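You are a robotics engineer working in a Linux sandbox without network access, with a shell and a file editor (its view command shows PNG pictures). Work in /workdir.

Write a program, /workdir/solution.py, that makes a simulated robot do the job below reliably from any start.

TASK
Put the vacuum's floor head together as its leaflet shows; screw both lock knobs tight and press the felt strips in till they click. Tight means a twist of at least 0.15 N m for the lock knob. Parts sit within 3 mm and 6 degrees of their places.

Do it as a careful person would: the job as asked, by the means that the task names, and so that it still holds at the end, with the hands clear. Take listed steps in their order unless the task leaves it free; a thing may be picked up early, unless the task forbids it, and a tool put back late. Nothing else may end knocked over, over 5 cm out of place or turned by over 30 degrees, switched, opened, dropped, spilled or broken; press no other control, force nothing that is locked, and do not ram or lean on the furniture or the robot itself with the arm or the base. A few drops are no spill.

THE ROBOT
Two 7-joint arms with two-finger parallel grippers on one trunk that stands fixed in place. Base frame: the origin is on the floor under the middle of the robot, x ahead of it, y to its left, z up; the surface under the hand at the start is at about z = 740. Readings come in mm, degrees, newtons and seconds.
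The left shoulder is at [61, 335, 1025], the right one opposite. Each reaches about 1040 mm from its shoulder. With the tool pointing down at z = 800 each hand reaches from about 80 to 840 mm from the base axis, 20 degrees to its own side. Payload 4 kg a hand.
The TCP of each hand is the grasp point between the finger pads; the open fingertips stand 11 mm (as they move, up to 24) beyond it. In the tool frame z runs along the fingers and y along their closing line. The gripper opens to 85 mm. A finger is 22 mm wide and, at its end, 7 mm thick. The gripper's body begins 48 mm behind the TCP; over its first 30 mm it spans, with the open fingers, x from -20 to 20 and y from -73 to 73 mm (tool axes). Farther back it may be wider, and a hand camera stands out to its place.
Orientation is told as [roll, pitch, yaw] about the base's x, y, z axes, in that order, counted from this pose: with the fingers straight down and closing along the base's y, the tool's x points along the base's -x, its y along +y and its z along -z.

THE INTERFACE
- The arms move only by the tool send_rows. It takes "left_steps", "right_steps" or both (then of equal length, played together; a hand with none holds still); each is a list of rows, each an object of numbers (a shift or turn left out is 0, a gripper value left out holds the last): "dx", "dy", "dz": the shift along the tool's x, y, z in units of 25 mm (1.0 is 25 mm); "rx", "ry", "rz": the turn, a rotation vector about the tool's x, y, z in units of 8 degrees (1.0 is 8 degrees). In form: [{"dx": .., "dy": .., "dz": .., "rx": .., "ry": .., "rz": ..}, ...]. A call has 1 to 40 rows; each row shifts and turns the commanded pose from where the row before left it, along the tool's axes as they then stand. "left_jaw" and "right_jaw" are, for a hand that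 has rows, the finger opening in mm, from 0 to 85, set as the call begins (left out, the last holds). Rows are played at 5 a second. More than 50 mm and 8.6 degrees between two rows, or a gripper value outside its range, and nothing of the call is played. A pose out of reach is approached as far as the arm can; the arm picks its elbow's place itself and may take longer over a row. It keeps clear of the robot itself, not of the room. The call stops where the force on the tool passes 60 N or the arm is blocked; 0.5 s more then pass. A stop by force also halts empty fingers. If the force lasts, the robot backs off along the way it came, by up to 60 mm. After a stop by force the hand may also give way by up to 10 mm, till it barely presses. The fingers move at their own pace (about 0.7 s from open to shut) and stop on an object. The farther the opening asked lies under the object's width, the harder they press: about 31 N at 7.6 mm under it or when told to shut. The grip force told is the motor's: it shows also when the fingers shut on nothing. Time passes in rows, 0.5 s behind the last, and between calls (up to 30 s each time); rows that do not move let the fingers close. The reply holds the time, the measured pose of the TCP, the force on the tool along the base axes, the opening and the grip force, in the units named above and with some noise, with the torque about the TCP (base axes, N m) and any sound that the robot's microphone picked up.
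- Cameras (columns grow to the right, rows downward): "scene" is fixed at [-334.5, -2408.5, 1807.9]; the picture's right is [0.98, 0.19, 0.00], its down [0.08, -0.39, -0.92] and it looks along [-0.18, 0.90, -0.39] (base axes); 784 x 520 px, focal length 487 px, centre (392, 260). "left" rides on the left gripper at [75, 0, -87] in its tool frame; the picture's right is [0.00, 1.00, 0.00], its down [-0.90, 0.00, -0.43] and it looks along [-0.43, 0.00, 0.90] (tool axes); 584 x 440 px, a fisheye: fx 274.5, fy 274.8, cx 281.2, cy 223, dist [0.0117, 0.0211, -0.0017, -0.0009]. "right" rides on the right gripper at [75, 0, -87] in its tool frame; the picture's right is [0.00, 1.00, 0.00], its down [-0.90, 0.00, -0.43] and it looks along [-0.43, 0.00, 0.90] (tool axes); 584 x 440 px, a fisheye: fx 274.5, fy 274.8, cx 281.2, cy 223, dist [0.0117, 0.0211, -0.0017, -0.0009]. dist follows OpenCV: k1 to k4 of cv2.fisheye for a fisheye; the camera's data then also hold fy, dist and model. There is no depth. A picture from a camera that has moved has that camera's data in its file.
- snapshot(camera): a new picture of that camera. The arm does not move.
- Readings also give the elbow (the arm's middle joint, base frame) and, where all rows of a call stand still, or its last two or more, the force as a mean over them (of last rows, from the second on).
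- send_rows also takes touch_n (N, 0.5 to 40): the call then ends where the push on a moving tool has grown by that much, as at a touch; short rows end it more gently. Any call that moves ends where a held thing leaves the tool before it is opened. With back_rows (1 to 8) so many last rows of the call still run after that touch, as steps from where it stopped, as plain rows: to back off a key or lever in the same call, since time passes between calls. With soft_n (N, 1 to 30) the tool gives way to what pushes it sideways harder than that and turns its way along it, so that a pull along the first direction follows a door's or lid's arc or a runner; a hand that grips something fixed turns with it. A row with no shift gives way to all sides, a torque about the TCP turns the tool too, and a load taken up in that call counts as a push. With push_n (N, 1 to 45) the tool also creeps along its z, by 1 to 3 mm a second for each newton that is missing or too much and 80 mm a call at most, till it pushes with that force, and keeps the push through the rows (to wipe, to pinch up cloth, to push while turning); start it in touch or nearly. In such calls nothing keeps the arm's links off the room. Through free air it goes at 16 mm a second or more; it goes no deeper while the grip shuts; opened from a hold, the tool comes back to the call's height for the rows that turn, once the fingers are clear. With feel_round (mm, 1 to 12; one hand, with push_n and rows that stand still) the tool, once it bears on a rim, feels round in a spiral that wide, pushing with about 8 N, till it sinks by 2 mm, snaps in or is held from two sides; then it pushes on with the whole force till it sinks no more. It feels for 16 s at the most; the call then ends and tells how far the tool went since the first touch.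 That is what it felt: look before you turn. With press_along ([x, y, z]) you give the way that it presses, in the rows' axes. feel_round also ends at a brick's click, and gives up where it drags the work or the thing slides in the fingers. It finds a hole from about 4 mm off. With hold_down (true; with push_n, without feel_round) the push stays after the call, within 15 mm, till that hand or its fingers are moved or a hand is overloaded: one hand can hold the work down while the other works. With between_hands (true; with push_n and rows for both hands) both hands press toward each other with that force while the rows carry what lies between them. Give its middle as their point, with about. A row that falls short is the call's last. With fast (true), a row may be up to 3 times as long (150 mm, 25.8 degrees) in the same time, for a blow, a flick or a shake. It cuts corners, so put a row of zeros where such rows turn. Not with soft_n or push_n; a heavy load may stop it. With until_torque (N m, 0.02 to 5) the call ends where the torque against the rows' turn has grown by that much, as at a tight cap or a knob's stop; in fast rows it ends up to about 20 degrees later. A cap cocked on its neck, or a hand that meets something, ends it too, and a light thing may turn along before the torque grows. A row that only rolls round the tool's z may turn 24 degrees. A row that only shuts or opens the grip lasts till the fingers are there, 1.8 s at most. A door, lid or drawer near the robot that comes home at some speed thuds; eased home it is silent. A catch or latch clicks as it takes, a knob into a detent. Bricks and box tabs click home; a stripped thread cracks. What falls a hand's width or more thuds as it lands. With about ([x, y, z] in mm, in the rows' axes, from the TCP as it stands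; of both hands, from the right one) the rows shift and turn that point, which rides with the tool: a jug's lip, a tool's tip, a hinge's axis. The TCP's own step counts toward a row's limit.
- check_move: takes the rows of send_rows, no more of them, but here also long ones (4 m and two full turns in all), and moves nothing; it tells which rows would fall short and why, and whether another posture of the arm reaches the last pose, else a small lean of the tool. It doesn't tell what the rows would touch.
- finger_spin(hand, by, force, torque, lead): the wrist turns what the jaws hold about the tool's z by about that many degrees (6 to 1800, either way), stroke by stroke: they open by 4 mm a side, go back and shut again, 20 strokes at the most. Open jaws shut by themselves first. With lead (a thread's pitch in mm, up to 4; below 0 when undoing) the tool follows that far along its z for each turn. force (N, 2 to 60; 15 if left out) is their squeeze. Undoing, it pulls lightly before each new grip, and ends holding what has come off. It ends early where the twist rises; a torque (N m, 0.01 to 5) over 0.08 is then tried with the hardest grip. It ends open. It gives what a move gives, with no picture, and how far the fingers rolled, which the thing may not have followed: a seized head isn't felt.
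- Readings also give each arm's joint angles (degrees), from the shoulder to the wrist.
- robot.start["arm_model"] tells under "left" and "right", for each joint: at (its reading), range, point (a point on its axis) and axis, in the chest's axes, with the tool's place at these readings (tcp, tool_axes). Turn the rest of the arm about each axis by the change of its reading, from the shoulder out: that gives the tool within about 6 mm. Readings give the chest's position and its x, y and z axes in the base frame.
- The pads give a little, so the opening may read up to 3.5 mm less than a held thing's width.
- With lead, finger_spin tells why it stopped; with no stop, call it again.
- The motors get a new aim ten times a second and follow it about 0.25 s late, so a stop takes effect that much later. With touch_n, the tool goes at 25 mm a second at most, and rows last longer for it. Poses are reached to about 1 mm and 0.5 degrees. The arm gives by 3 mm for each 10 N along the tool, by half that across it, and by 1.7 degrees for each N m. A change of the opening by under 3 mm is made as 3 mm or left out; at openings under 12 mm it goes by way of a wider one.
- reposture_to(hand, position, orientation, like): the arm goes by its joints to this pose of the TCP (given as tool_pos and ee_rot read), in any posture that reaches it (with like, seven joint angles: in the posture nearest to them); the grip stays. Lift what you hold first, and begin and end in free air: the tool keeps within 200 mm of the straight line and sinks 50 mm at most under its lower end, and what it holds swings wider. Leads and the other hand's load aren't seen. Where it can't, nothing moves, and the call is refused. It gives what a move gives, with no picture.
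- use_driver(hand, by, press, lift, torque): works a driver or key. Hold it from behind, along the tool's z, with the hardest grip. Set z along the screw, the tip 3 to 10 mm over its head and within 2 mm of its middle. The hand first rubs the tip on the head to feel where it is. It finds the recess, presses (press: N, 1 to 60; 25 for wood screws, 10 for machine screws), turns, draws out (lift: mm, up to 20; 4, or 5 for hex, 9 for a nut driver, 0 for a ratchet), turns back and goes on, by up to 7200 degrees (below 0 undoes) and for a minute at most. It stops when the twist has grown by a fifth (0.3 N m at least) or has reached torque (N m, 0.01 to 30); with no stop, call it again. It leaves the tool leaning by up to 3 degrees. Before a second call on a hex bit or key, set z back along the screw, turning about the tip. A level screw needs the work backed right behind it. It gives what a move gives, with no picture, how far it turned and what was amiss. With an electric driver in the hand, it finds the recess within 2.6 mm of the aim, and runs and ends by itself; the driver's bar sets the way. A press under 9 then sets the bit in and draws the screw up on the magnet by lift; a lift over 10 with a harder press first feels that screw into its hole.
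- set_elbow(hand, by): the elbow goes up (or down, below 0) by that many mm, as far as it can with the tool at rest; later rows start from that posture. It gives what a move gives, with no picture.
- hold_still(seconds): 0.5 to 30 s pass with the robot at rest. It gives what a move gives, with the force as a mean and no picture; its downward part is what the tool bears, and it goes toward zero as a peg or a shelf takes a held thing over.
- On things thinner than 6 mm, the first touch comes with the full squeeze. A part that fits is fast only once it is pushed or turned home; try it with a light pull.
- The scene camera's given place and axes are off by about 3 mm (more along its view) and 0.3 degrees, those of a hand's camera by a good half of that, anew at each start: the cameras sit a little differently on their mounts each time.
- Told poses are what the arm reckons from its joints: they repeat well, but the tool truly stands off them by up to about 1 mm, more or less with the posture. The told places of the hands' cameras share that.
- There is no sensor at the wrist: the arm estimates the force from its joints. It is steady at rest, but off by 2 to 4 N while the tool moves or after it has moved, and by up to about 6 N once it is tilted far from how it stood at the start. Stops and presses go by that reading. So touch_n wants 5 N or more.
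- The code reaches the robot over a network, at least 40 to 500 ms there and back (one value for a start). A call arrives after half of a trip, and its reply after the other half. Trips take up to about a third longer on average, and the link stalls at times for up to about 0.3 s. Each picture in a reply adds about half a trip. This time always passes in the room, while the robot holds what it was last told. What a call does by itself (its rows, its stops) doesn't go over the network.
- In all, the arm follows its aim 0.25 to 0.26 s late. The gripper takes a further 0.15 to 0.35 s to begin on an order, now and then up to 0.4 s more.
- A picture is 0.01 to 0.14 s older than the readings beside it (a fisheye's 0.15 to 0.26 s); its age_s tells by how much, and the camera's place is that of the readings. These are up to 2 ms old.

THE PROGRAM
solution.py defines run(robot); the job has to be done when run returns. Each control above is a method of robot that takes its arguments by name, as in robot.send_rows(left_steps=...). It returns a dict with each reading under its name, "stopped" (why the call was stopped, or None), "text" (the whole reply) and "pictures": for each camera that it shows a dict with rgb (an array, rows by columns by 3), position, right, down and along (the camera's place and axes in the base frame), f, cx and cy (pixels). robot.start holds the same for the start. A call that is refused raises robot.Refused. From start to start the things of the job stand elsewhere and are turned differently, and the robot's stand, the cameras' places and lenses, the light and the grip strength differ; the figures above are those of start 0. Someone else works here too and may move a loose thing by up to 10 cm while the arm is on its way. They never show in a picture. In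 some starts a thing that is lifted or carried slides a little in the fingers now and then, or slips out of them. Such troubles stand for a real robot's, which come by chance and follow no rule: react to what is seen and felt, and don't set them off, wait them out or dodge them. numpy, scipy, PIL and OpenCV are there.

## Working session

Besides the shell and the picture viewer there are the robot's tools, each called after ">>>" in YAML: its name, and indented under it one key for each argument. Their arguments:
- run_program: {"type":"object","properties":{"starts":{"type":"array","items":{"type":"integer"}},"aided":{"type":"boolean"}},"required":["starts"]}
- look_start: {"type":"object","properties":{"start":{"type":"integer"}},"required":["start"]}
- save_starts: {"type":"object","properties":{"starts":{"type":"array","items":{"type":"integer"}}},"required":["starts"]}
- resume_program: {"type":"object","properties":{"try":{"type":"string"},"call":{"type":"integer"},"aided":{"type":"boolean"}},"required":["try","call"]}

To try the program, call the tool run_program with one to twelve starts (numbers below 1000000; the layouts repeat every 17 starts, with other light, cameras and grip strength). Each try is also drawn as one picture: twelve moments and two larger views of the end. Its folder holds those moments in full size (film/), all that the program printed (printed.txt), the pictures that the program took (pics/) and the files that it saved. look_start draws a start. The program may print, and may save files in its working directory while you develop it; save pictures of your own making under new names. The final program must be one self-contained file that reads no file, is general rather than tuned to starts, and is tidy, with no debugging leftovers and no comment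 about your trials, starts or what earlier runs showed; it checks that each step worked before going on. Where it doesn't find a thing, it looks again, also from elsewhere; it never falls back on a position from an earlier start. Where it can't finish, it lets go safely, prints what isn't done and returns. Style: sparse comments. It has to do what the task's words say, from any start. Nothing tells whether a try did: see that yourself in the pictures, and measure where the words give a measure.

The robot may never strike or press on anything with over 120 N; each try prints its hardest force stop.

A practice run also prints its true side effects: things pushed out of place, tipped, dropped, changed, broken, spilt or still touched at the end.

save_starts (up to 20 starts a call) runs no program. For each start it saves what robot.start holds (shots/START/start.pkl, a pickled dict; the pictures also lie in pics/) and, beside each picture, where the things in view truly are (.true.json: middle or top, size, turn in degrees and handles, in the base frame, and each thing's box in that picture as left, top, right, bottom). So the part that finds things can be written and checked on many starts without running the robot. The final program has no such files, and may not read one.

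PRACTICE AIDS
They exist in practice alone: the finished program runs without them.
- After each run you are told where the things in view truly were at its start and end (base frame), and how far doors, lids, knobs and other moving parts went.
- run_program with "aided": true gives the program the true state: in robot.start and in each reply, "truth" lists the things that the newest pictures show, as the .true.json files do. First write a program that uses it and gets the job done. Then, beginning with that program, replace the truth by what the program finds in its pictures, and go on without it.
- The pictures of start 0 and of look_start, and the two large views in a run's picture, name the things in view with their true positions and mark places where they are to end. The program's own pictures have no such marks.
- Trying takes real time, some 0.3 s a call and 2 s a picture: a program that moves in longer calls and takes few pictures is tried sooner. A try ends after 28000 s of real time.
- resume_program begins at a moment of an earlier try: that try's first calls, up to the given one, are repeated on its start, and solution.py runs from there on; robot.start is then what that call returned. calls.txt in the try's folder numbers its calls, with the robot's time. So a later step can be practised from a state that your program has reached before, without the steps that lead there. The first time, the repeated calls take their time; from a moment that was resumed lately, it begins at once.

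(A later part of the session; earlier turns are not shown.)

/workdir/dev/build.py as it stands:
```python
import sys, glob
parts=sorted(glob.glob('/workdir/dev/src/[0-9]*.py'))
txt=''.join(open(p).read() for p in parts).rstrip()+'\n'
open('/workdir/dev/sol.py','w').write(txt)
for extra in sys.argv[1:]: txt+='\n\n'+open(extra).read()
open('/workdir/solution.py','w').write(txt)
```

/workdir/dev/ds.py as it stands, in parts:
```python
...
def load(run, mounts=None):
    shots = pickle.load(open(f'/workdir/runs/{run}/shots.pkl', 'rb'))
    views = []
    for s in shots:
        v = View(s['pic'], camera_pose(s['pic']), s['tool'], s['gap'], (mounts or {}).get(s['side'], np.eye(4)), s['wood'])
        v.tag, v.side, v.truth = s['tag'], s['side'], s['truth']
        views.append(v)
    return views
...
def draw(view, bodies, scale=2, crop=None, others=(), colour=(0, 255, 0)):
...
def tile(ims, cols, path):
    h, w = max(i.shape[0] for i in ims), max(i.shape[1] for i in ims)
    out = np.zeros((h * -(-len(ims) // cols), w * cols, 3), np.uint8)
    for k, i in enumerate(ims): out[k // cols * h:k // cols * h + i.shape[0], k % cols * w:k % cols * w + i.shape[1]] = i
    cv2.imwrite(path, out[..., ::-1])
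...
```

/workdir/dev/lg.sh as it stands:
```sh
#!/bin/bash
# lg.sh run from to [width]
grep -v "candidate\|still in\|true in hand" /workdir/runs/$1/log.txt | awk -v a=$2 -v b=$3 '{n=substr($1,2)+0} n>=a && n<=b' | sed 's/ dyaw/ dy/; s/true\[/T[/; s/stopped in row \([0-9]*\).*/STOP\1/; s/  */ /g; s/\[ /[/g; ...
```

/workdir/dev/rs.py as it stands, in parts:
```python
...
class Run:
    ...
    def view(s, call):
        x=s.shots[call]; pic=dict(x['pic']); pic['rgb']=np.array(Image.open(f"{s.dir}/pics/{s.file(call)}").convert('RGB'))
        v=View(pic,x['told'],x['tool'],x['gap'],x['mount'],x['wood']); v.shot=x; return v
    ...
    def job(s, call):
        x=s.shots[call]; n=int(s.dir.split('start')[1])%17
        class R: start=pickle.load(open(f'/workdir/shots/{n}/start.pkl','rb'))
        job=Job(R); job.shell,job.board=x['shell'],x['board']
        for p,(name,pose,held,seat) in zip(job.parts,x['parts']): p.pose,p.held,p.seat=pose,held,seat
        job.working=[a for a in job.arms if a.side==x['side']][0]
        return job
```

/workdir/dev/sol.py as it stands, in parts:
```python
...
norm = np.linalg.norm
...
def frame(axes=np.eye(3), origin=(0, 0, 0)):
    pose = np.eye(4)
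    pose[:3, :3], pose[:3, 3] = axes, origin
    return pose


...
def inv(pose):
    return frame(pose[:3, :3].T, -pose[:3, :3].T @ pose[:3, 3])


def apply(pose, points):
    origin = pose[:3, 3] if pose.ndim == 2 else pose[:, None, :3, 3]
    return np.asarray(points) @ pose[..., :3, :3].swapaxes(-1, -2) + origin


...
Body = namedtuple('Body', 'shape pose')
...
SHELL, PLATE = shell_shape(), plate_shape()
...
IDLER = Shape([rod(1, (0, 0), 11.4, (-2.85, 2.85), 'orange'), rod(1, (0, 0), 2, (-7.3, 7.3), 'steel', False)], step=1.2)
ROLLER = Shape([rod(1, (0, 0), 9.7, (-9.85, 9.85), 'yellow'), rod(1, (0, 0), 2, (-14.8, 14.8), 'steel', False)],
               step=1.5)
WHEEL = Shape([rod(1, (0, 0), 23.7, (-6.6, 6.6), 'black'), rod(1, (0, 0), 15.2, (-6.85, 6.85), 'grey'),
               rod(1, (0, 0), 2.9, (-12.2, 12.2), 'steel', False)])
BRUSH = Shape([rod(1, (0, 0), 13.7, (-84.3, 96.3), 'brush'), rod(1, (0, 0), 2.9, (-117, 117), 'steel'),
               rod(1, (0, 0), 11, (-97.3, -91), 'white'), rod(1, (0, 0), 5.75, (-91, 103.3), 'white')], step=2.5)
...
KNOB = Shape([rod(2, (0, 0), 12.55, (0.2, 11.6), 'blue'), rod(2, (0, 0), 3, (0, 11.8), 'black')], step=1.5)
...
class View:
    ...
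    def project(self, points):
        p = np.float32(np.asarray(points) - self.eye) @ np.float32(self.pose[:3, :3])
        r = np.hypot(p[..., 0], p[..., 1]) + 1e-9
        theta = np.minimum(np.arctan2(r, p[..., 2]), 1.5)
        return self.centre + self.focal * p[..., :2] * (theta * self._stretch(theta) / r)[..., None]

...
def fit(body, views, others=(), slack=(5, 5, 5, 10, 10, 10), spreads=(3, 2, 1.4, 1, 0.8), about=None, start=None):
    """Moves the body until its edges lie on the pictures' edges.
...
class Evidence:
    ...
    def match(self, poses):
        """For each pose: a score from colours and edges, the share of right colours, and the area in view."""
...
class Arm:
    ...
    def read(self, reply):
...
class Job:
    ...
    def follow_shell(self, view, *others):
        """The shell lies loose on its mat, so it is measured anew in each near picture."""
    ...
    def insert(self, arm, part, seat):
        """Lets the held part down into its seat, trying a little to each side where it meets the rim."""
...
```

```bash
cd /workdir; cut -c1-260 runs/017_start53/out.txt; cut -c1-400 runs/015_start53/out.txt | head -20;  cut -c1-400 runs/016_start53/out.txt | head -20
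```

```text
left [-24.5, 6.0, -7.5, 105.4, 0.6, 68.7, 107.1]
right [-60.3, 10.2, -49.8, 104.3, 8.6, 69.2, 97.9]
r [313. 178. 837.] strain 0.0 miss 1 0 7 [ 71  54   3  61   9  77 -90]  every row is in reach
r [382. -66. 857.] strain 0.2 miss 0 0 3 [  1  31 -32 117  -7  29 -13]  every row is in reach
r [273. 105. 845.] strain 0.3 miss 1 0 8 [ 56  61 -40  66  42  96  67]  every row is in reach
r [ 245. -132.  868.] strain 0.2 miss 0 0 5 [ -2  46 -46 108   7  69  53]  every row is in reach
r [412.  76. 857.] strain 2.6 miss 44 4 3 [ 40  72 -16  34   2 117  50]  row 3 (row 3: joint 6 at its end (1 is at the shoulder); short by 42.0 mm and 4.0 degrees; no clear posture reaches the last pose from here; it does with the tool turned 
r [ 314. -198.  861.] strain 0.0 miss 1 0 9 [ 19  36  11 108 -21  71 -75]  every row is in reach
r [209. -12. 853.] strain 0.5 miss 2 0 5 [ 23  34 -25 114 -20  48  -8]  every row is in reach
r [ 330. -133.  872.] strain 0.7 miss 2 0 8 [-12  48 -64 105  28  68 120]  every row is in reach
r [233. 119. 864.] strain 0.5 miss 2 0 12 [  68   58   15   56  -19  101 -131]  every row is in reach
r [ 242. -213.  873.] strain 1.6 miss 53 11 4 [ -7  10 -26 145 -40  27 -36]  row 4 (row 4: joint 4 at its end (1 is at the shoulder); short by 51.0 mm and 11.0 degrees; no clear posture reaches the last pose from here; it does with the tool turned
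r [ 260. -247.  862.] strain 2.0 miss 65 45 9 [-97  26 -93 145   9  25 -59]  row 7, 8, 9 (row 7: joint 4 at its end (1 is at the shoulder); short by 15.0 mm and 10.0 degrees; no clear posture reaches the last pose from here; it does with the tool 
r [247.  38. 870.] strain 0.2 miss 2 0 6 [ 82  44  20  84  -1  79 -77]  every row is in reach
r [397. -60. 859.] strain 0.0 miss 1 0 3 [ 22  46   1  85 -26  78   0]  every row is in reach
r [382. 148. 863.] strain 0.6 miss 3 0 5 [ 72  33  16 110   6   7  21]  every row is in reach
r [ 383. -222.  871.] strain 0.5 miss 1 0 4 [ 62  18  35 131  13  26  20]  every row is in reach
r [ 352. -170.  850.] strain 0.0 miss 1 0 3 [ 79  33  48 120  -6  42 -28]  every row is in reach
r [223.  35. 849.] strain 1.1 miss 1 0 12 [ 41  26 -33 124  39  24 158]  every row is in reach
r [391.  34. 871.] strain 0.0 miss 2 1 7 [ 76  29  23 113  19  24  49]  every row is in reach
r [ 419. -141.  843.] strain 0.0 miss 1 0 6 [ 50  49  32  84 -14  80  11]  every row is in reach
r [ 354. -192.  849.] strain 0.6 miss 1 0 7 [  0  19 -17 133 -16  22 151]  every row is in reach
r [329. 128. 866.] strain 0.0 miss 1 0 4 [75 40 14 86  3 54 66]  every row is in reach
r [ 224. -159.  844.] strain 0.4 miss 1 0 4 [ 66  23  18 128  -2  45  66]  every row is in reach
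r [414.  99. 870.] strain 0.1 miss 2 0 10 [  54   64   47   55  -59  106 -103]  every row is in reach
r [352. -25. 834.] strain 0.5 miss 1 0 13 [ 85  42  21 107  30  48  84]  every row is in reach
r [311. 103. 845.] strain 0.8 miss 2 0 5 [ 73  36  -5 107  51  40 159]  every row is in reach
r [412. -69. 845.] strain 0.1 miss 1 0 16 [ 69  67  63  70 -32  99 -66]  every row is in reach
l [241.  73. 842.] strain 0.2 miss 1 0 5 [ 16  41 -19 109 -17  60  36]  every row is in reach
l [338. -62. 856.] strain 0.5 miss 1 0 8 [  50   52   24   77  -43   87 -126]  every row is in reach
l [ 244. -195.  868.] strain 0.6 miss 1 0 16 [ 60  55 -39  65  41  83 131]  every row is in reach
l [284.  23. 831.] strain 0.5 miss 0 0 3 [ 61  50 -22  92  38  82  82]  every row is in reach
l [365.  51. 840.] strain 1.2 miss 34 86 11 [  5  74 -97 128  90  91 176]  row 7, 8, 9, 10, 11 (row 7: joint 7 at its end (1 is at the shoulder); short by 4.0 mm and 9.0 degrees; another posture of the arm reaches the last pose)
l [420. 132. 872.] strain 0.0 miss 2 0 4 [ 24  44 -25  85  26  81  86]  every row is in reach
l [280. -92. 831.] strain 0.2 miss 3 0 4 [ 32  40 -42 107  41  37 102]  every row is in reach
l [228. 150. 858.] strain 0.6 miss 2 0 3 [ 19  38 -52 117  31  68 130]  every row is in reach
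l [389. -80. 860.] strain 1.2 miss 3 0 4 [ 45  57 -44  74  58  89 159]  every row is in reach
l [ 217. -183.  857.] strain 0.4 miss 4 0 9 [ 57  47 -22  76   9  65   4]  every row is in reach
l [207. 166. 864.] strain 1.1 miss 2 0 5 [-39  60 -71 128  18  50 110]  every row is in reach
left [-24.5, 6.0, -7.5, 105.4, 0.6, 68.7, 107.1]
right [-60.3, 10.2, -49.8, 104.3, 8.6, 69.2, 97.9]
== easy 12 0.24s {'stopped': None, 'every row is in reach': ''}
every row is in reach
== trunk 17 0.28s {'stopped': None, 'every row is in reach': ''}
every row is in reach
== trunk coarse 3 0.28s {'stopped': None, 'every row is in reach': ''}
every row is in reach
== cross 7 0.09s {'stopped': None, 'every row is in reach': ''}
every row is in reach
== far 2 0.28s {'stopped': None, 'right hand would fall short': 'row 1, 2 (row 1: joint 4 at its end (1 is at the shoulder); short by 165.0 mm and 22.0 degrees; another posture of the arm reaches the last pose)'}
right hand would fall short: row 1, 2 (row 1: joint 4 at its end (1 is at the shoulder); short by 165.0 mm and 22.0 degrees; another posture of the arm reaches the last pose)
== roll 5 0.47s {'stopped': None, 'right hand would fall short': 'row 5 (row 5: joint 6, 7 at its end (1 is at the shoulder); short by 1.0 mm and 49.0 degrees; another posture of the arm reaches the last pose)'}
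right hand would fall short: row 5 (row 5: joint 6, 7 at its end (1 is at the shoulder); short by 1.0 mm and 49.0 degrees; another posture of the arm reaches the last pose)
== roll2 4 0.39s {'stopped': None, 'right hand would fall short': 'row 4 (row 4: joint 6, 7 at its end (1 is at the shoulder); short by 0.0 mm and 29.0 degrees; another posture of the arm reaches the last pose)'}
right hand would fall short: row 4 (row 4: joint 6, 7 at its end (1 is at the shoulder); short by 0.0 mm and 29.0 degrees; another posture of the arm reaches the last pose)
[0, 30, 0, 90, 0, 60, 0] t: 8.7
left_tool_pos: [380.0, 429.7, 1019.9]
left_ee_rot: [-0.1, 0.2, 89.7]
left_ft_force: [1.7, -0.4, 2.0]
left [-24.5, 6.0, -7.5, 105.4, 0.6, 68.7, 107.1]
right [-60.3, 10.2, -49.8, 104.3, 8.6, 69.2, 97.9]
== right 21 0.25s {'stopped': None, 'every row is in reach': '', 'truth': [{'name': 'bearing block', 'centre': [376.0, 170.0, 757.0], 'size': [12.0, 22.0, 35.0], 'yaw': 38.0, 'tilt': 0, 'foot_top_z': [740.0, 775.0]}, {'name': 'front roller', 'centre': [432.0, -135.0, 769.0], 'size': [30.0, 20.0, 20.0], 'yaw': -90.0, 'tilt': 15, 'foot_top_z': [757.0, 781.0]}, {'name': 'rear wheel', 'centre': [512.0
every row is in reach
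== right coarse 6 0.10s {'stopped': None, 'every row is in reach': '', 'truth': [{'name': 'bearing block', 'centre': [376.0, 170.0, 757.0], 'size': [12.0, 22.0, 35.0], 'yaw': 38.0, 'tilt': 0, 'foot_top_z': [740.0, 775.0]}, {'name': 'front roller', 'centre': [432.0, -135.0, 769.0], 'size': [30.0, 20.0, 20.0], 'yaw': -90.0, 'tilt': 15, 'foot_top_z': [757.0, 781.0]}, {'name': 'rear wheel', 'centre': 
every row is in reach
None [-0.65686  0.43043 -0.15875] [84.8, 58.1, 2.1, 81.8, 40.6, 70.9, -132.4] [98.1, 25.8, 1247.0] ]
right_elbow: [98.1, 25.8, 1247.0]
right joints allow a turn about the tool's z of: [50.0, -320.0]
chest position: [-0.1, -0.1, 1024.9]
chest axes: [[1.0, 0.0, 0.0], [0.0, 1.0, 0.0], [0.0, 0.0, 1.0]]
== left 21 0.21s {'stopped': None, 'every row is in reach': '', 'truth': [{'name': 'bearing block', 'centre': [376.0, 170.0, 757.0], 'size': [12.0, 22.0, 35.0], 'yaw': 38.0, 'tilt': 0, 'foot_top_z': [740.0, 775.0]}, {'name': 'front roller', 'centre': [432.0, -135.0, 769.0], 'size': [30.0, 20.0, 20.0], 'yaw': -90.0, 'tilt': 15, 'foot_top_z': [757.0, 781.0]}, {'name': 'rear wheel', 'centre': [512.0,
every row is in reach
== left coarse 6 0.10s {'stopped': None, 'every row is in reach': '', 'truth': [{'name': 'bearing block', 'centre': [376.0, 170.0, 757.0], 'size': [12.0, 22.0, 35.0], 'yaw': 38.0, 'tilt': 0, 'foot_top_z': [740.0, 775.0]}, {'name': 'front roller', 'centre': [432.0, -135.0, 769.0], 'size': [30.0, 20.0, 20.0], 'yaw': -90.0, 'tilt': 15, 'foot_top_z': [757.0, 781.0]}, {'name': 'rear wheel', 'centre': [
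every row is in reach
None [ 0.26826 -0.28086 -0.34096] [53.4, 46.9, 1.2, 71.2, -0.9, 62.3, -52.1] [247.0, 85.9, 1312.0] right_elbow: [82.0, -446.9, 1428.1]
left joints allow a turn about the tool's z of: [260.0, -150.0]
chest position: [-0.1, -0.1, 1024.9]
chest axes: [[1.0, 0.0, 0.0], [0.0, 1.0, 0.0], [0.0, 0.0, 1.0]]
```

```bash
cd /workdir/runs; for r in 013_* 014_*; do echo "== $r"; grep -B2 "TROUBLE" $r/log.txt | grep -v "^--" | grep "TROUBLE\|stop " | cut -c1-170; done; grep -h "stop " 01[34]_*/log.txt | sed 's/^#[0-9]* t[0-9]*//; s/[0-9][0-9.]*/N/g' | sort | uniq -c | sort -rn | cut -c1-300 | head
```

```text
== 013_start34
== 013_start35
#97 t246 TROUBLE the suction throat was not gripped well
#118 t292 TROUBLE the suction throat was not gripped well
#141 t341 TROUBLE the suction throat was not gripped well
#162 t387 TROUBLE the suction throat was not gripped well
#183 t433 TROUBLE the suction throat was not gripped well
#204 t480 TROUBLE the suction throat was not gripped well
#227 t528 TROUBLE the suction throat was not gripped well
#248 t575 TROUBLE the suction throat was not gripped well
== 013_start40
#97 t257 TROUBLE the suction throat was not gripped well
#118 t307 TROUBLE the suction throat was not gripped well
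#588 t1598 TROUBLE no grip reaches the felt strip
#599 t1628 TROUBLE no grip reaches the felt strip
#610 t1658 TROUBLE no grip reaches the felt strip
#621 t1688 TROUBLE no grip reaches the felt strip
#632 t1717 TROUBLE no grip reaches the felt strip
#643 t1747 TROUBLE no grip reaches the felt strip
#654 t1777 TROUBLE no grip reaches the felt strip
#665 t1808 TROUBLE no grip reaches the felt strip
== 013_start48
#402 t806 TROUBLE the rear wheel does not go into its seat
#455 t890 TROUBLE the rear wheel does not sit in its place
#466 t911 TROUBLE the rear wheel is no longer where it was
== 014_start52
== 014_start53
#130 t259    stop  stopped in row 7 (right hand): the held thing left the tool; the commanded pose is now the measured one
#130 t259 TROUBLE the right hand did not get there: stopped in row 7 (right hand): the held thing left the tool; the commanded pose is now the measured one
#240 t498 TROUBLE the right hand cannot get there: it found no way there; nothing moved
#258 t555 TROUBLE the right hand cannot get there: it found no way there; nothing moved
#276 t604 TROUBLE the right hand cannot get there: it found no way there; nothing moved
#294 t662 TROUBLE the right hand cannot get there: it found no way there; nothing moved
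#312 t717 TROUBLE the right hand cannot get there: it found no way there; nothing moved
#330 t773 TROUBLE the right hand cannot get there: it found no way there; nothing moved
#348 t825 TROUBLE the right hand cannot get there: it found no way there; nothing moved
#366 t883 TROUBLE the right hand cannot get there: it found no way there; nothing moved
== 014_start54
== 014_start56
#401 t829 TROUBLE something is in the way at the front roller
#676 t1759 TROUBLE the felt strip was not gripped well
#693 t1804 TROUBLE the felt strip is no longer where it was
== 014_start57
#100 t240 TROUBLE the suction throat slipped in the hand
#330 t661 TROUBLE the brush roll is no longer where it was
#689 t1373    stop  stopped in row 16 (left hand): the held thing left the tool; the commanded pose is now the measured one
#689 t1373 TROUBLE the left hand did not get there: stopped in row 16 (left hand): the held thing left the tool; the commanded pose is now the measured one
== 014_start59
#89 t225 TROUBLE the suction throat is no longer where it was
#106 t263 TROUBLE the suction throat is no longer where it was
#261 t590    stop  stopped in row 4 (right hand): the held thing left the tool; the commanded pose is now the measured one
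#261 t590 TROUBLE the brush motor did not come up: stopped in row 4 (right hand): the held thing left the tool; the commanded pose is now the measured one
#307 t687    stop  stopped in row 5 (right hand): the held thing left the tool; the commanded pose is now the measured one
#307 t687 TROUBLE the right hand did not get there: stopped in row 5 (right hand): the held thing left the tool; the commanded pose is now the measured one
#627 t1341 TROUBLE the shell is no longer where it was
#717 t1549 TROUBLE the left hand cannot get there: it found no way there; nothing moved
#738 t1605 TROUBLE the left hand cannot get there: it found no way there; nothing moved
#758 t1655 TROUBLE the left hand cannot get there: it found no way there; nothing moved
#778 t1710 TROUBLE the left hand cannot get there: it found no way there; nothing moved
#798 t1761 TROUBLE the left hand cannot get there: it found no way there; nothing moved
== 014_start60
#350 t708 TROUBLE the brush roll does not go into its seat
#373 t759 TROUBLE the brush roll is no longer where it was
== 014_start61
== 014_start64
#235 t486    stop  stopped in row 20 (right hand): the held thing left the tool; the commanded pose is now the measured one
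#235 t486 TROUBLE the right hand did not get there: stopped in row 20 (right hand): the held thing left the tool; the commanded pose is now the measured one
#311 t674 TROUBLE no grip reaches the bearing block
#328 t775 TROUBLE no grip reaches the bearing block
#345 t876 TROUBLE no grip reaches the bearing block
#362 t977 TROUBLE no grip reaches the bearing block
#379 t1078 TROUBLE no grip reaches the bearing block
#396 t1180 TROUBLE no grip reaches the bearing block
#415 t1283 TROUBLE no grip reaches the bearing block
#432 t1384 TROUBLE no grip reaches the bearing block
== 014_start65
#476 t1016 TROUBLE the rear wheel does not go into its seat
#595 t1252 TROUBLE the rear wheel does not go into its seat
#709 t1475 TROUBLE the rear wheel does not go into its seat
#865 t1789 TROUBLE the rear wheel does not go into its seat
#982 t2018 TROUBLE the rear wheel does not go into its seat
#1221 t2512    stop  the grip shut on nothing
#1221 t2512 TROUBLE the lock knob did not get tight
== 014_start66
#98 t243    stop  stopped in row 5 (right hand): the held thing left the tool; the commanded pose is now the measured one
#98 t243 TROUBLE the right hand did not get there: stopped in row 5 (right hand): the held thing left the tool; the commanded pose is now the measured one
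#178 t407 TROUBLE the brush motor slipped in the hand
== 014_start67
     20     stop  the twist at the wrist rose to the torque asked for
      5     stop  stopped in row N (right hand): the held thing left the tool; the commanded pose is now the measured one
      1     stop  the grip shut on nothing
      1     stop  stopped in row N (left hand): the held thing left the tool; the commanded pose is now the measured one
```

```bash
cd /workdir/dev; bash lg.sh 014_start60 255 285 190; echo; bash lg.sh 014_start60 350 420 190 | head -30; echo; bash lg.sh 014_start57 315 360 190 | head -40; bash lg.sh 014_start65 1190 1260 190 | head -50
```

```text
#256 shell [0.23 0.24 -0.18 0.01 0.02 -0.26] 0.79 @[600.1 60.1 751.7] y-0.1 err[0.14 -0.93 0.68] dy -0.1 T[641, 61, 778]
#256 seated bearing block @[582.8 170.6 755.8] y0.3 err[0.63 -0.34 1.22] dy 0.3 tilt 1/0 T[582, 171, 772] [0.5 0.43 0.05 -0.3 -0.51 0.37] 0.79
#256 ==== GO brush roll real 821
#263 refined brush roll @[716.8 -218.8 773.1] y0.3 err[-0.16 -0.8 0.11] dy 0.3 tilt 0/15 T[717, -218, 773] (0.86 0.57 20848.14)
#266 searched brush roll @[716.8 -206.7 773.1] y-179.8 err[-0.17 11.3 0.12] dy 0.2 tilt 0/15 T[717, -218, 773] (0.85 0.55 27634.32)
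#266 plan brush roll True right 34 50 0.09 0.00 [0. 0. 16.55 -0. -0. -90.] [582.14 60.14 778.22]
#269 before grip brush roll @[716.5 -206.5 773.1] y-179.9 err[-0.5 11.53 0.06] dy 0.1 tilt 0/15 T[717, -218, 773] 0.82 0.62 [0.41 0.1]
#275 at grip [0.03 0.42 0.29 -0. -0.08 -0.12] None
#276 gripped 33.90 42.30 [0.1 0. 1.] [0.13 0.42 0.59 -0. -0.08 -0.12]
#278 in hand brush roll @[717.3 -206.6 773.3] y-179.8 err[0.26 11.36 0.28] dy 0.2 tilt 0/16 T[717, -218, 773] [-0.53 0.42 -0.21 0. -0.03 -0.21] 0.56
#282 in hand brush roll @[580. 61.1 814.5] y0.2 err[0.96 -13.95 0.51] dy 0.2 tilt 0/15 T[579, 75, 814] [-0.1 -0.18 -0.54 -0. -0.24 0.12] 0.55
#282 shell [-0.17 -0.41 0.09 -0.02 0.02 0.06] 0.73 @[600. 59.7 751.8] y-0.0 err[-0.01 -1.29 0.8] dy -0.0 T[641, 61, 778]

#350 TROUBLE the brush roll does not go into its seat
#356 set down 5.62 STOP6
#364 review [0.01 -0.05 -0.06 -0.04 -0.02 0.1] [0.06 0.01 -0.27 0.02 -0.02 0.04] 0.72 @[600.2 60. 751.3] y-0.0 err[0.23 -1.08 0.35] dy -0.0 T[641, 61, 778]
#364 ==== GO brush roll real 1061
#370 refined brush roll @[719.2 -215. 778.9] y2.1 err[1.18 -10. 2.85] dy 2.1 tilt 0/13 T[718, -205, 776] (0.76 0.45 16707.85)
#373 searched brush roll @[717.6 -204. 777.1] y-179.0 err[-0.35 1.03 1.14] dy 1.0 tilt 0/13 T[718, -205, 776] (0.83 0.42 26506.33)
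#373 TROUBLE the brush roll is no longer where it was
#381 review [-0.18 -0.2 -0.05 -0.03 -0.03 0.12] [-0.17 -0.12 -0.12 -0.01 -0.04 -0.] 0.73 @[600.1 59.8 751.2] y-0.0 err[0.06 -1.19 0.24] dy -0.0 T[641, 61, 778]
#381 ==== GO brush roll real 1107
#399 searched brush roll @[718. -205.8 765.2] y-179.6 err[-0.02 -0.8 -10.79] dy 0.4 tilt 0/13 T[718, -205, 776] (0.87 0.40 20412.19)
#408 searched brush roll @[716.2 -135.8 772.7] y-179.2 err[-1.79 69.21 -3.29] dy 0.8 tilt 0/13 T[718, -205, 776] (0.54 0.26 15859.12)
#417 searched brush roll @[676.9 8.3 764.8] y24.3 err[-41.1 213.32 -11.15] dy 24.3 tilt 0/13 T[718, -205, 776] (0.19 0.13 2033.66)

#315 at entry [0.05 0.17 -0.25 -0.38 0.32 -0.28] None
#316 down (0 0) -0.05 [0.7 -0.6 1.9] [0.25 0.67 -0.06 -0.28 0.02 0.12] STOP20
#321 shell [-0.26 -0.22 -0.12 0.02 -0.01 -0.14] 0.71 @[450.6 11.7 751.] y0.0 err[1.55 -0.26 0.04] dy 0.0 T[490, 12, 778]
#321 seated bearing block @[431.8 122.1 755.1] y-0.8 err[0.78 0.26 0.59] dy -0.8 tilt 1/0 T[431, 122, 772] [-0.67 0.38 0.07 -0.53 -0.2 -0.78] 0.66
#321 ==== GO brush roll real 948
#327 refined brush roll @[568.3 -267.7 772.1] y0.3 err[1.27 0.32 -0.94] dy 0.3 tilt 0/15 T[567, -268, 773] (0.84 0.58 21323.65)
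#330 searched brush roll @[568. -270.4 763.8] y0.7 err[0.99 -2.37 -9.19] dy 0.7 tilt 0/15 T[567, -268, 773] (0.83 0.37 26845.36)
#330 TROUBLE the brush roll is no longer where it was
#338 review [0.24 -0.1 -0.06 -0.04 -0.06 0.18] [0.21 0.05 -0.22 0.01 -0.03 0.08] 0.65 @[450.8 11.8 750.8] y0.1 err[1.75 -0.16 -0.13] dy 0.1 T[490, 12, 778]
#338 ==== GO brush roll real 985
#356 searched brush roll @[567.3 -274.6 763.3] y0.1 err[0.34 -6.64 -9.67] dy 0.1 tilt 0/15 T[567, -268, 773] (0.77 0.38 23870.06)
#1190 refined lock knob @[455.5 -239.2 749.] y160.1 err[1.51 0.81 -0.09] dy -13.9 T[454, -240, 755] (0.48 0.80 3378.32)
#1190 plan lock knob True right 25.40 49.40 0.02 0.00 [0. 0. 26.78 0. -0. 90.] [550.77 26.65 794.54]
#1193 before grip lock knob @[455.4 -239.3 748.9] y160.1 err[1.44 0.71 -0.22] dy -13.9 T[454, -240, 755] 0.16 0.82 [0.18 0.19]
#1199 at grip [-0.04 0.26 -0.24 0.02 -0. -0.09] None
#1200 gripped 25.20 42.90 [-1.1 0.4 -0.2] [-0.2 0.11 -0.14 0.02 -0. -0.19]
#1202 in hand lock knob @[455. -239.3 748.7] y159.9 err[1.03 0.68 -0.44] dy -14.1 T[454, -240, 755] [-1.5 0.8 0.01 -0.02 -0.04 -0.] 0.66
#1206 in hand lock knob @[551.1 29. 820.3] y93.4 err[1.06 1.06 -0.81] dy -14.6 T[550, 28, 827] [-0.4 0.06 0.38 -0.02 -0.35 -0.] 0.67
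#1206 shell [0.35 -0.35 0.04 0.01 0.05 -0.08] 0.64 @[498.1 123.7 751.6] y2.9 err[2.04 -0.23 0.54] dy -0.1 T[537, 126, 778]
#1210 at entry [-0.23 0.51 0.16 0.24 0.39 0.04] None
#1211 down (0 0) 10.06 [-0.9 0.1 0.6] [-0.32 0.27 10.06 0.24 0.39 0.04] STOP10
#1212 down again 10.06 [-0.9 0.2 0.4] [-0.54 0.56 10.06 0.24 0.39 0.04] STOP8
#1215 in hand lock knob @[551.2 28.3 820.1] y92.9 err[0.3 1.29 -0.98] dy -14.1 tilt 1/0 T[551, 27, 827] [-0.43 -0.05 0.46 0.02 -0.51 0.] 0.64
#1215 shell [-0.03 0.27 0.07 0.02 0.05 0.06] 0.63 @[498.1 124. 751.6] y2.9 err[2.03 0.06 0.55] dy -0.1 T[537, 126, 778]
#1219 at entry [-0.29 0.09 0.59 0.02 0.1 -0.02] None
#1220 down (-1.20 0) 7.88 [-1.3 -0.4 0.4] [2.24 -0.24 7.9 0.02 0.2 -0.02] STOP11
#1221 reply finger_spin ['fingers rolled: 150.0', 'strokes: 2', 'stopped: the grip shut on nothing']
#1221 stop the grip shut on nothing
#1221 spin 150.00 the grip shut on nothing [550.44 28.71 828.71]
#1221 TROUBLE the lock knob did not get tight
#1229 review [-0.4 0.64 0.02 -0.02 0.01 -0.19] [-0.31 0.29 -0.09 0.02 -0.05 -0.13] 0.71 @[497.8 124.2 751.4] y2.8 err[1.68 0.24 0.46] dy -0.2 T[537, 126, 778]
#1229 ==== GO lock knob real 2963
#1235 refined lock knob @[337.8 271.2 746.5] y-177.4 err[1.62 1.16 -0.28] dy 38.6 tilt 45/44 T[332, 270, 751] (0.73 0.65 2985.47)
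#1238 searched lock knob @[337.7 271.3 746.6] y-18.8 err[1.55 1.26 -0.19] dy 17.2 tilt 45/44 T[332, 270, 751] (0.72 0.66 4483.86)
#1238 plan lock knob False right 25.40 49.40 21.62 23.00 [0. 9.68 29.31 -18.04 -18.04 -88.68] [375.32 281.26 749.03]
#1241 before grip lock knob @[337.9 271.5 746.7] y-18.8 err[1.71 1.42 -0.09] dy 17.2 tilt 45/44 T[332, 270, 751] 0.70 0.67 [0.25 0.07]
#1247 at grip [0.09 0.01 0.09 0.15 -0.4 0.] None
#1248 gripped 25.20 42.60 [-1.2 -0.1 0.] [-0.04 0.1 0.68 0.15 -0.4 0.]
#1250 in hand lock knob @[337.2 272.5 746.3] y-88.9 err[1.11 1.52 -0.48] dy -52.9 tilt 44/43 T[332, 271, 751] [-1.28 0.78 -0.04 -0.06 -0.5 0.05] 0.67
#1257 set down 1.70 STOP10
#1259 ==== GO lock knob real 3030
```

```bash
cd /workdir/dev; python3 build.py e_log.py; cat > /tmp/v.py <<'E'
import sys; sys.path.insert(0,'/workdir/dev')
from rs import *
r=Run('014_start65'); ims=[]
for c in (1193,1202,1206,1215):
    v=r.view(c); name,pose,held,seat=[p for p in v.shot['parts'] if p[0]=='lock knob' and (p[2] is not None or (c==1193 and p[1][1,3]<-200))][0]
    b=Body(KNOB,pose if held is None else v.tool@held)
    ims.append(draw(v,[b],3,110)); 
    cc=v.project(apply(b.pose,KNOB.middle))*3
    ims.append(cv2.getRectSubPix(cv2.resize(v.rgb,None,fx=3,fy=3,interpolation=cv2.INTER_CUBIC),(330,330),(float(cc[0]),float(cc[1]))))
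tile(ims,4,'/tmp/a.png')
E
python3 /tmp/v.py
```

```text
(no output)
```

View /tmp/a.png

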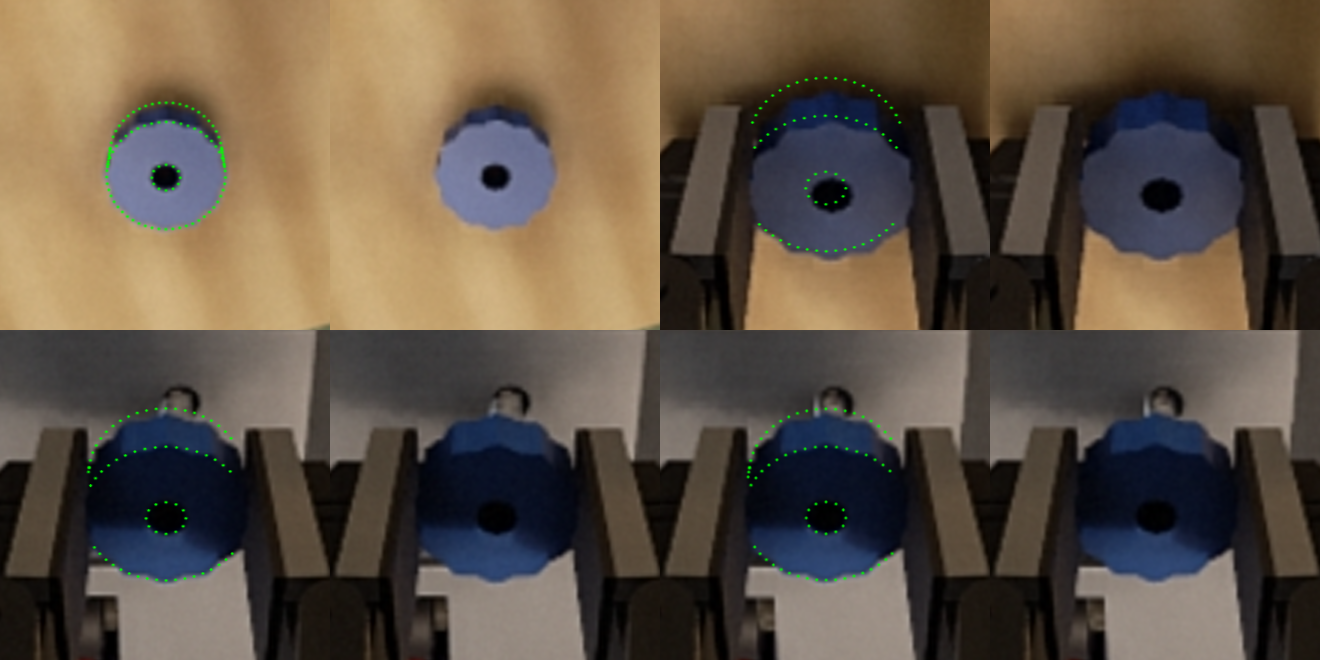

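```bash
cd /workdir/dev; cat t_down.py; python3 t_down.py 013 014 | cut -c1-420; bash lg.sh 014_start65 1259 1330 190 | grep -v "shell \[" | head -40
```

```text
import re,sys,glob,collections
out=collections.defaultdict(list)
for run in sorted(sum((glob.glob('/workdir/runs/'+a+'_start*') for a in sys.argv[1:]),[])):
    name=side=None; seq=[]
    for l in open(run+'/log.txt'):
        if '==== GO' in l or 'END' in l:
            if seq: out[name].append(run[-2:].strip('t')+side[0]+':'+'/'.join(seq))
            seq=[]; name=l.split('GO ')[-1].split(' real')[0]
        elif ' plan ' in l: side='left' if ' left ' in l else 'right'
        elif re.search(r' down \(',l):
            m=re.search(r'down \((.*?)\) (\S+) \[.*?\] \[(.*?)\]',l); v=[float(x) for x in m[3].split()]
            seq.append('%.1f'%float(m[2])+('(%.1f,%.1f)'%(v[0],v[1]) if name=='rear wheel' else ''))
for k,v in out.items(): print(k,' '.join(v))
suction throat 34l:-0.3 40r:-0.0 48r:0.1 53r:-0.2 56r:-0.2 57r:1.2 59r:-0.4 60r:-0.2 61r:-0.3 64r:7.6 65r:-0.2 66r:-0.3
brush motor 34r:2.0/2.6/-0.2 40r:-0.9 48r:2.6/2.2/5.5/-0.5 53r:1.1 56r:3.2/2.8/5.3/1.9/0.8 57r:2.2/1.0 59r:-0.3 60r:1.6/-1.3 61r:-0.1 64r:1.8/-0.8 65r:-0.1 66r:-1.2
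idler gear 34l:-0.2 40l:-0.0 48r:-0.1 53r:0.8 56r:0.9 57r:0.2 59l:0.9 60r:0.2 61r:-0.5 64r:-0.8 65r:0.5 66r:0.0
bearing block 34l:0.1 34l:0.4 40r:-0.0 40r:-0.3 48r:-0.2 48l:-0.4 56r:-0.7 56l:-0.4 57r:0.1 57r:-0.1 59l:0.3 59l:-0.0 60r:0.0 60l:-0.8 61r:-0.5 61l:-0.5 64r:10.0/-0.5 65r:11.4/-0.6 65l:12.6/0.5 66r:-0.3 66l:-0.3
brush roll 34r:-0.7 40r:-0.1 48r:-0.1 56r:-0.7 57r:-1.0 59r:-0.2 60r:7.5/11.3/6.3/6.2/6.8/11.6/7.5 61r:-0.1 65r:0.1 66r:0.4
rear wheel 34r:4.6(0.9,0.2)/5.2(1.0,0.2)/7.2(-1.4,-0.1)/0.0(1.2,0.4) 34l:4.8(0.3,0.1)/4.0(-0.1,0.1)/5.0(-0.2,-0.2)/-0.5(0.7,-0.2) 40r:-0.3(-0.4,-0.1) 40r:-0.3(-1.0,-0.3) 48r:5.1(-0.3,-0.3)/0.2(2.4,3.7) 48l:28.3(-1.9,-2.1)/28.0(-4.0,-2.8)/28.2(-5.4,-3.2)/28.3(-7.2,-4.0)/28.1(-8.9,-4.7)/27.8(-11.1,-4.8)/26.2(-15.9,-5.6)/20.8(-4.0,-0.2) 48l:20.7(-2.5,1.0)/13.8(-1.6,1.2)/11.6(-0.5,0.2)/-3.4(-2.0,2.0) 56l:1.0(0.1,-0.2) 56
front roller 34l:-0.8 34l:-1.5 40l:0.2 40l:-0.2 56l:0.3 56l:-0.6 57l:-0.1 57l:4.3/-0.3 61l:1.1 61l:0.7 65l:0.3 65l:4.6/-0.3 66l:0.7 66l:-0.3
sole plate 34l:0.9 40l:0.6 56l:0.8 61l:1.2 65l:9.8 66l:1.1
lock knob 34l:6.0 34l:5.9 40l:6.5 40l:6.2 56l:5.2 56l:5.5 61l:8.7 61l:5.5 65r:10.1/7.9 65r:10.1/7.7 65l:8.8 66l:5.8 66l:6.0
felt strip 34r:0.1 34l:1.1 40r:1.0 56l:0.9 56l:1.0 61l:0.9 61l:0.7 65l:2.3 65l:2.6 66l:1.7 66l:1.4
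#1259 ==== GO lock knob real 3030
#1265 refined lock knob @[376.8 281.8 749.7] y-160.2 err[0.8 0.79 0.56] dy -44.2 T[376, 281, 755] (0.68 0.73 3913.15)
#1265 plan lock knob True right 25.40 49.40 0.04 0.00 [0. 0. 26.78 -0. -0. -90.] [550.56 26.71 794.42]
#1268 before grip lock knob @[376.8 281.8 749.4] y-160.2 err[0.79 0.83 0.33] dy -44.2 T[376, 281, 755] 0.69 0.78 [0.23 0.11]
#1274 at grip [-0.08 -0.08 -0.29 0.15 -0.01 -0.04] None
#1275 gripped 25.20 43.00 [-0.4 0.3 0.4] [-0.08 -0.08 -0.39 0.15 -0.01 -0.04]
#1277 in hand lock knob @[377.1 282.8 748.8] y-130.2 err[1.07 1.82 -0.34] dy -15.2 T[376, 281, 755] [-0.54 0.71 0.01 0.07 -0.01 0.] 0.62
#1281 in hand lock knob @[550.9 28. 819.4] y-117.5 err[0.95 0.99 -0.74] dy -15.5 T[550, 27, 826] [-0.56 0.23 0.53 -0.07 -0.68 -0.] 0.64
#1285 at entry [-0.27 0.04 0.51 0.2 -0.2 0.08] None
#1286 down (0 0) 10.11 [-0.9 0.6 0.6] [-0.85 -0.5 10.11 -0. 0.2 0.18] STOP10
#1287 down again 10.11 [-1. 0.5 0.7] [-0.89 -0.36 10.11 -0. 0.2 0.18] STOP8
#1290 in hand lock knob @[551.7 28.7 819.3] y-117.0 err[0.7 1.65 -1.82] dy -15.0 tilt 0/1 T[551, 27, 827] [-0.38 -0.09 0.57 0.02 -0.23 0.] 0.65
#1294 at entry [-0.13 0.13 0.25 -0.13 0.43 0.19] None
#1295 down (-1.20 0) 7.73 [-3.3 -1. 2.3] [1.63 -0.79 7.75 0.17 0.13 0.09] STOP11
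#1296 reply finger_spin ['fingers rolled: 840.0', 'strokes: 6']
#1296 spin 840.00 [550.54 26.41 828.01]
#1297 reply finger_spin ['fingers rolled: 720.0', 'strokes: 5']
#1297 spin 720.00 [549.64 26.11 825.81]
#1298 reply finger_spin ['fingers rolled: 720.0', 'strokes: 5']
#1298 spin 720.00 [549.54 26.11 824.71]
#1299 reply finger_spin ['fingers rolled: 12.0', 'strokes: 2', 'stopped: the twist at the wrist rose to the torque asked for']
#1299 stop the twist at the wrist rose to the torque asked for
#1299 spin 12.00 the twist at the wrist rose to the torque asked for [550.04 25.31 824.81]
#1300 reply finger_spin ['fingers rolled: 7.0', 'strokes: 2', 'stopped: the twist at the wrist rose to the torque asked for']
#1300 stop the twist at the wrist rose to the torque asked for
#1300 spin 7.00 the twist at the wrist rose to the torque asked for
#1305 seated lock knob @[549.1 26.5 794.5] y2.8 err[1.14 1.51 -0.63] dy 83.8 T[548, 25, 801] [-1.27 0.53 -0.07 0.15 0.42 0.] 0.66
#1305 ==== GO lock knob real 3510
#1323 searched lock knob @[518.8 -51.8 748.8] y15.0 err[1.81 1.23 -0.25] dy -42.0 T[517, -53, 755] (0.56 0.79 5221.07)
#1330 refined lock knob @[518.9 -51.8 749.2] y15.0 err[1.88 1.16 0.06] dy -42.0 T[517, -53, 755] (0.62 0.78 3478.24)
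#1330 plan lock knob True left 25.40 49.40 0.02 0.00 [0. 0. 26.78 -0. -0. -90.] [540.64 225.82 794.54]
```

```bash
cd /workdir/dev; cat > t_hand0.py <<'E'
"""collects (lift view, hover views) of all insertions -> /tmp/hand.pkl"""
from rs import *
import re
out=[]
for d in sorted(glob.glob('/workdir/runs/01[34]_start*')):
    if not os.path.exists(d+'/shots.pkl'): continue
    r=Run(os.path.basename(d)); cur=None
    direct={}
    for l in open(d+'/log.txt'):
        m=re.match(r'#(\d+) t\d+ plan .* (True|False) ',l)
        if m: direct[int(m[1])]=m[2]=='True'
    for c,s in sorted(r.shots.items()):
        h=[(k,p) for k,p in enumerate(s['parts']) if p[2] is not None]
        if not h: cur=None; continue
        if cur is None:
            cur=dict(run=os.path.basename(d),k=h[0][0],calls=[]); 
            if direct[max(x for x in direct if x<=c)]: out.append(cur)
        cur['calls'].append(c)
out=[o for o in out if len(o['calls'])>1]
pickle.dump(out,open('/workdir/dev/hand.pkl','wb')); print(len(out))
E
python3 t_hand0.py
cat > t_hand.py <<'E'
from rs import *
import collections
cases=pickle.load(open('/workdir/dev/hand.pkl','rb'))
CEN={SHELL:(41,0,27),PLATE:(27,0,6),ROLLER:(0,0,0),WHEEL:(0,0,0),IDLER:(0,0,0),BRUSH:(0,0,0)}
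def truth(v,name,near): 
    ts=[np.array(t['centre'],float) for t in v.shot['truth'] if t['name']==name]
    return min(ts,key=lambda c:norm(c-near)) if ts else None
def mh(shape,held,view,slack,**k):
    about=frame(view.tool[:3,:3],apply(view.tool@held,shape.middle))
    pose,s=fit(Body(shape,view.tool@held),[view],(),slack,about=about,**k)
    return inv(view.tool)@pose,s
def old(job,part,v0,v1,held):
    held,_=mh(part.shape,held,v0,(2,1,.3,.5,.7,.7)); held,s=mh(part.shape,held,v1,(1,1,1,.5,1.5,.7))
    if part.shape is not PLATE: job.follow_shell(v1,Body(part.shape,v1.tool@held))
    return held
def run_all(methods,show=False):
    res=collections.defaultdict(list); runs={}
    for c in cases:
        r=runs.setdefault(c['run'],Run(c['run'])) if c['run'] not in runs else runs[c['run']]
        v0,v1=r.view(c['calls'][0]),r.view(c['calls'][1]); job=r.job(c['calls'][1]); part=job.parts[c['k']]; shell=job.shell
        for name,m in methods.items():
            job.shell=shell
            held=m(job,part,v0,v1,v0.shot['parts'][c['k']][2])
            est=apply(v1.tool@held,CEN.get(part.shape,part.shape.middle)); t=truth(v1,part.name,est); ts=truth(v1,'floor head shell',est)
            if t is None or ts is None: continue
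            yaw=[x['yaw'] for x in v1.shot['truth'] if 'shell' in x['name']][0]
            e=(est-t)-(apply(job.shell,CEN[SHELL])-ts)
            if norm(e)>8: continue
            res[name].append((c['run'],v1.shot['side'],part.name,e,e@v1.tool[:3,:3]))
    for name,rows in res.items():
        E=np.array([r[3] for r in rows]); T=np.array([r[4] for r in rows])
        print('==',name,len(E),'world rms',np.sqrt((E**2).mean(0)),'tool mean',T.mean(0),'sd',T.std(0))
        if show:
            for key in (lambda r:r[0][-2:]+r[1][0],lambda r:r[2]):
                g=collections.defaultdict(list)
                for r in rows: g[key(r)].append(np.r_[r[4],r[3]])
                for k,v in g.items():
                    if len(v)>2: print('  ',k,len(v),'tool',np.mean(v,0)[:3],np.std(v,0)[:3],'world',np.mean(v,0)[3:])
    return res
if __name__=='__main__': run_all(dict(old=old),True)
E
time python3 t_hand.py
```

```text
104Traceback (most recent call last):
  File "/workdir/dev/t_hand.py", line 40, in <module>
    if __name__=='__main__': run_all(dict(old=old),True)
                             ~~~~~~~^^^^^^^^^^^^^^^^^^^^
  File "/workdir/dev/t_hand.py", line 23, in run_all
    held=m(job,part,v0,v1,v0.shot['parts'][c['k']][2])
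  File "/workdir/dev/t_hand.py", line 14, in old
    if part.shape is not PLATE: job.follow_shell(v1,Body(part.shape,v1.tool@held))
                                ~~~~~~~~~~~~~~~~^^^^^^^^^^^^^^^^^^^^^^^^^^^^^^^^^^
  File "/workdir/dev/sol.py", line 1398, in follow_shell
    raise Trouble('the shell is no longer where it was')
sol.Trouble: the shell is no longer where it was

real	0m7.992s
user	0m7.997s
sys	0m0.132s
```

```bash
cd /workdir/dev; python3 - <<'E'
s=open('t_hand.py').read()
s=s.replace("            held=m(job,part,v0,v1,v0.shot['parts'][c['k']][2])\n","            try: held=m(job,part,v0,v1,v0.shot['parts'][c['k']][2])\n            except Trouble: continue\n")
open('t_hand.py','w').write(s)
E
time python3 t_hand.py
```

```text
== old 96 world rms [0.6  0.75 0.93] tool mean [-0.22 -0.01  0.32] sd [0.78 0.52 0.88]
   53r 3 tool [-0.59 -0.26  1.16] [0.95 0.32 0.62] world [-0.26 -0.49 -1.17]
   56r 5 tool [-0.2  -0.26 -0.32] [0.39 0.39 1.03] world [-0.13 -0.14  0.31]
   56l 9 tool [-0.04 -0.03  0.29] [0.8 0.4 0.9] world [ 0.05 -0.21 -0.29]
   57r 8 tool [-0.17 -0.22  0.18] [0.76 0.28 1.03] world [-0.19 -0.14 -0.18]
   59r 4 tool [-0.17  0.04  0.1 ] [0.58 0.4  0.39] world [ 0.05 -0.6  -0.09]
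   59l 3 tool [-0.2   0.05 -0.04] [0.41 0.11 0.36] world [-0.23 -0.12  0.04]
   60r 4 tool [-0.4   0.03  0.66] [0.86 0.41 0.72] world [-0.04 -0.68 -0.66]
   61r 5 tool [-0.21  0.17  0.74] [0.25 0.27 0.4 ] world [-0.02  0.07 -0.75]
   61l 9 tool [-0.24  0.17  0.37] [0.91 0.52 1.14] world [ 0.3   0.25 -0.37]
   64r 4 tool [-0.58  0.15  0.94] [0.45 0.64 0.19] world [-0.46 -0.69 -0.94]
   65r 9 tool [-0.55 -0.22  0.6 ] [0.51 0.52 0.61] world [-0.18 -0.21 -0.6 ]
   65l 11 tool [ 0.39  0.26 -0.21] [0.96 0.69 0.94] world [-0.28  0.1   0.21]
   66r 6 tool [-0.72  0.14  0.45] [0.62 0.51 0.64] world [-0.03 -0.63 -0.45]
   66l 8 tool [-0.05 -0.21  0.32] [0.7  0.48 0.66] world [ 0.49  0.04 -0.32]
   brush motor 11 tool [-1.31 -0.35  1.04] [0.5  0.25 1.13] world [-0.4  -1.2  -1.05]
   rear wheel 20 tool [ 0.35  0.19 -0.6 ] [0.61 0.44 0.48] world [ 0.23 -0.31  0.6 ]
   suction throat 9 tool [-0.23 -0.02  0.23] [0.34 0.23 0.5 ] world [-0.11 -0.01 -0.24]
   idler gear 9 tool [-0.09  0.34  0.52] [0.49 0.53 0.42] world [-0.09 -0.34 -0.52]
   bearing block 15 tool [-0.22 -0.01  0.28] [0.44 0.28 0.48] world [-0.07 -0.21 -0.28]
   brush roll 6 tool [-0.21 -0.14  0.55] [0.27 0.47 0.68] world [-0.14 -0.22 -0.55]
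   front roller 5 tool [ 0.54 -0.26  0.05] [0.77 0.53 0.51] world [-0.23 -0.14 -0.05]
   sole plate 4 tool [-0.14 -0.11 -0.75] [0.46 0.35 0.2 ] world [-0.22  0.18  0.75]
   lock knob 9 tool [-1.01 -0.03  1.34] [0.6  0.87 0.37] world [-0.08  0.92 -1.34]
   felt strip 8 tool [ 0.11 -0.14  0.96] [0.82 0.68 0.36] world [ 0.04 -0.25 -0.96]
real	0m18.450s
user	0m18.388s
sys	0m0.240s
```

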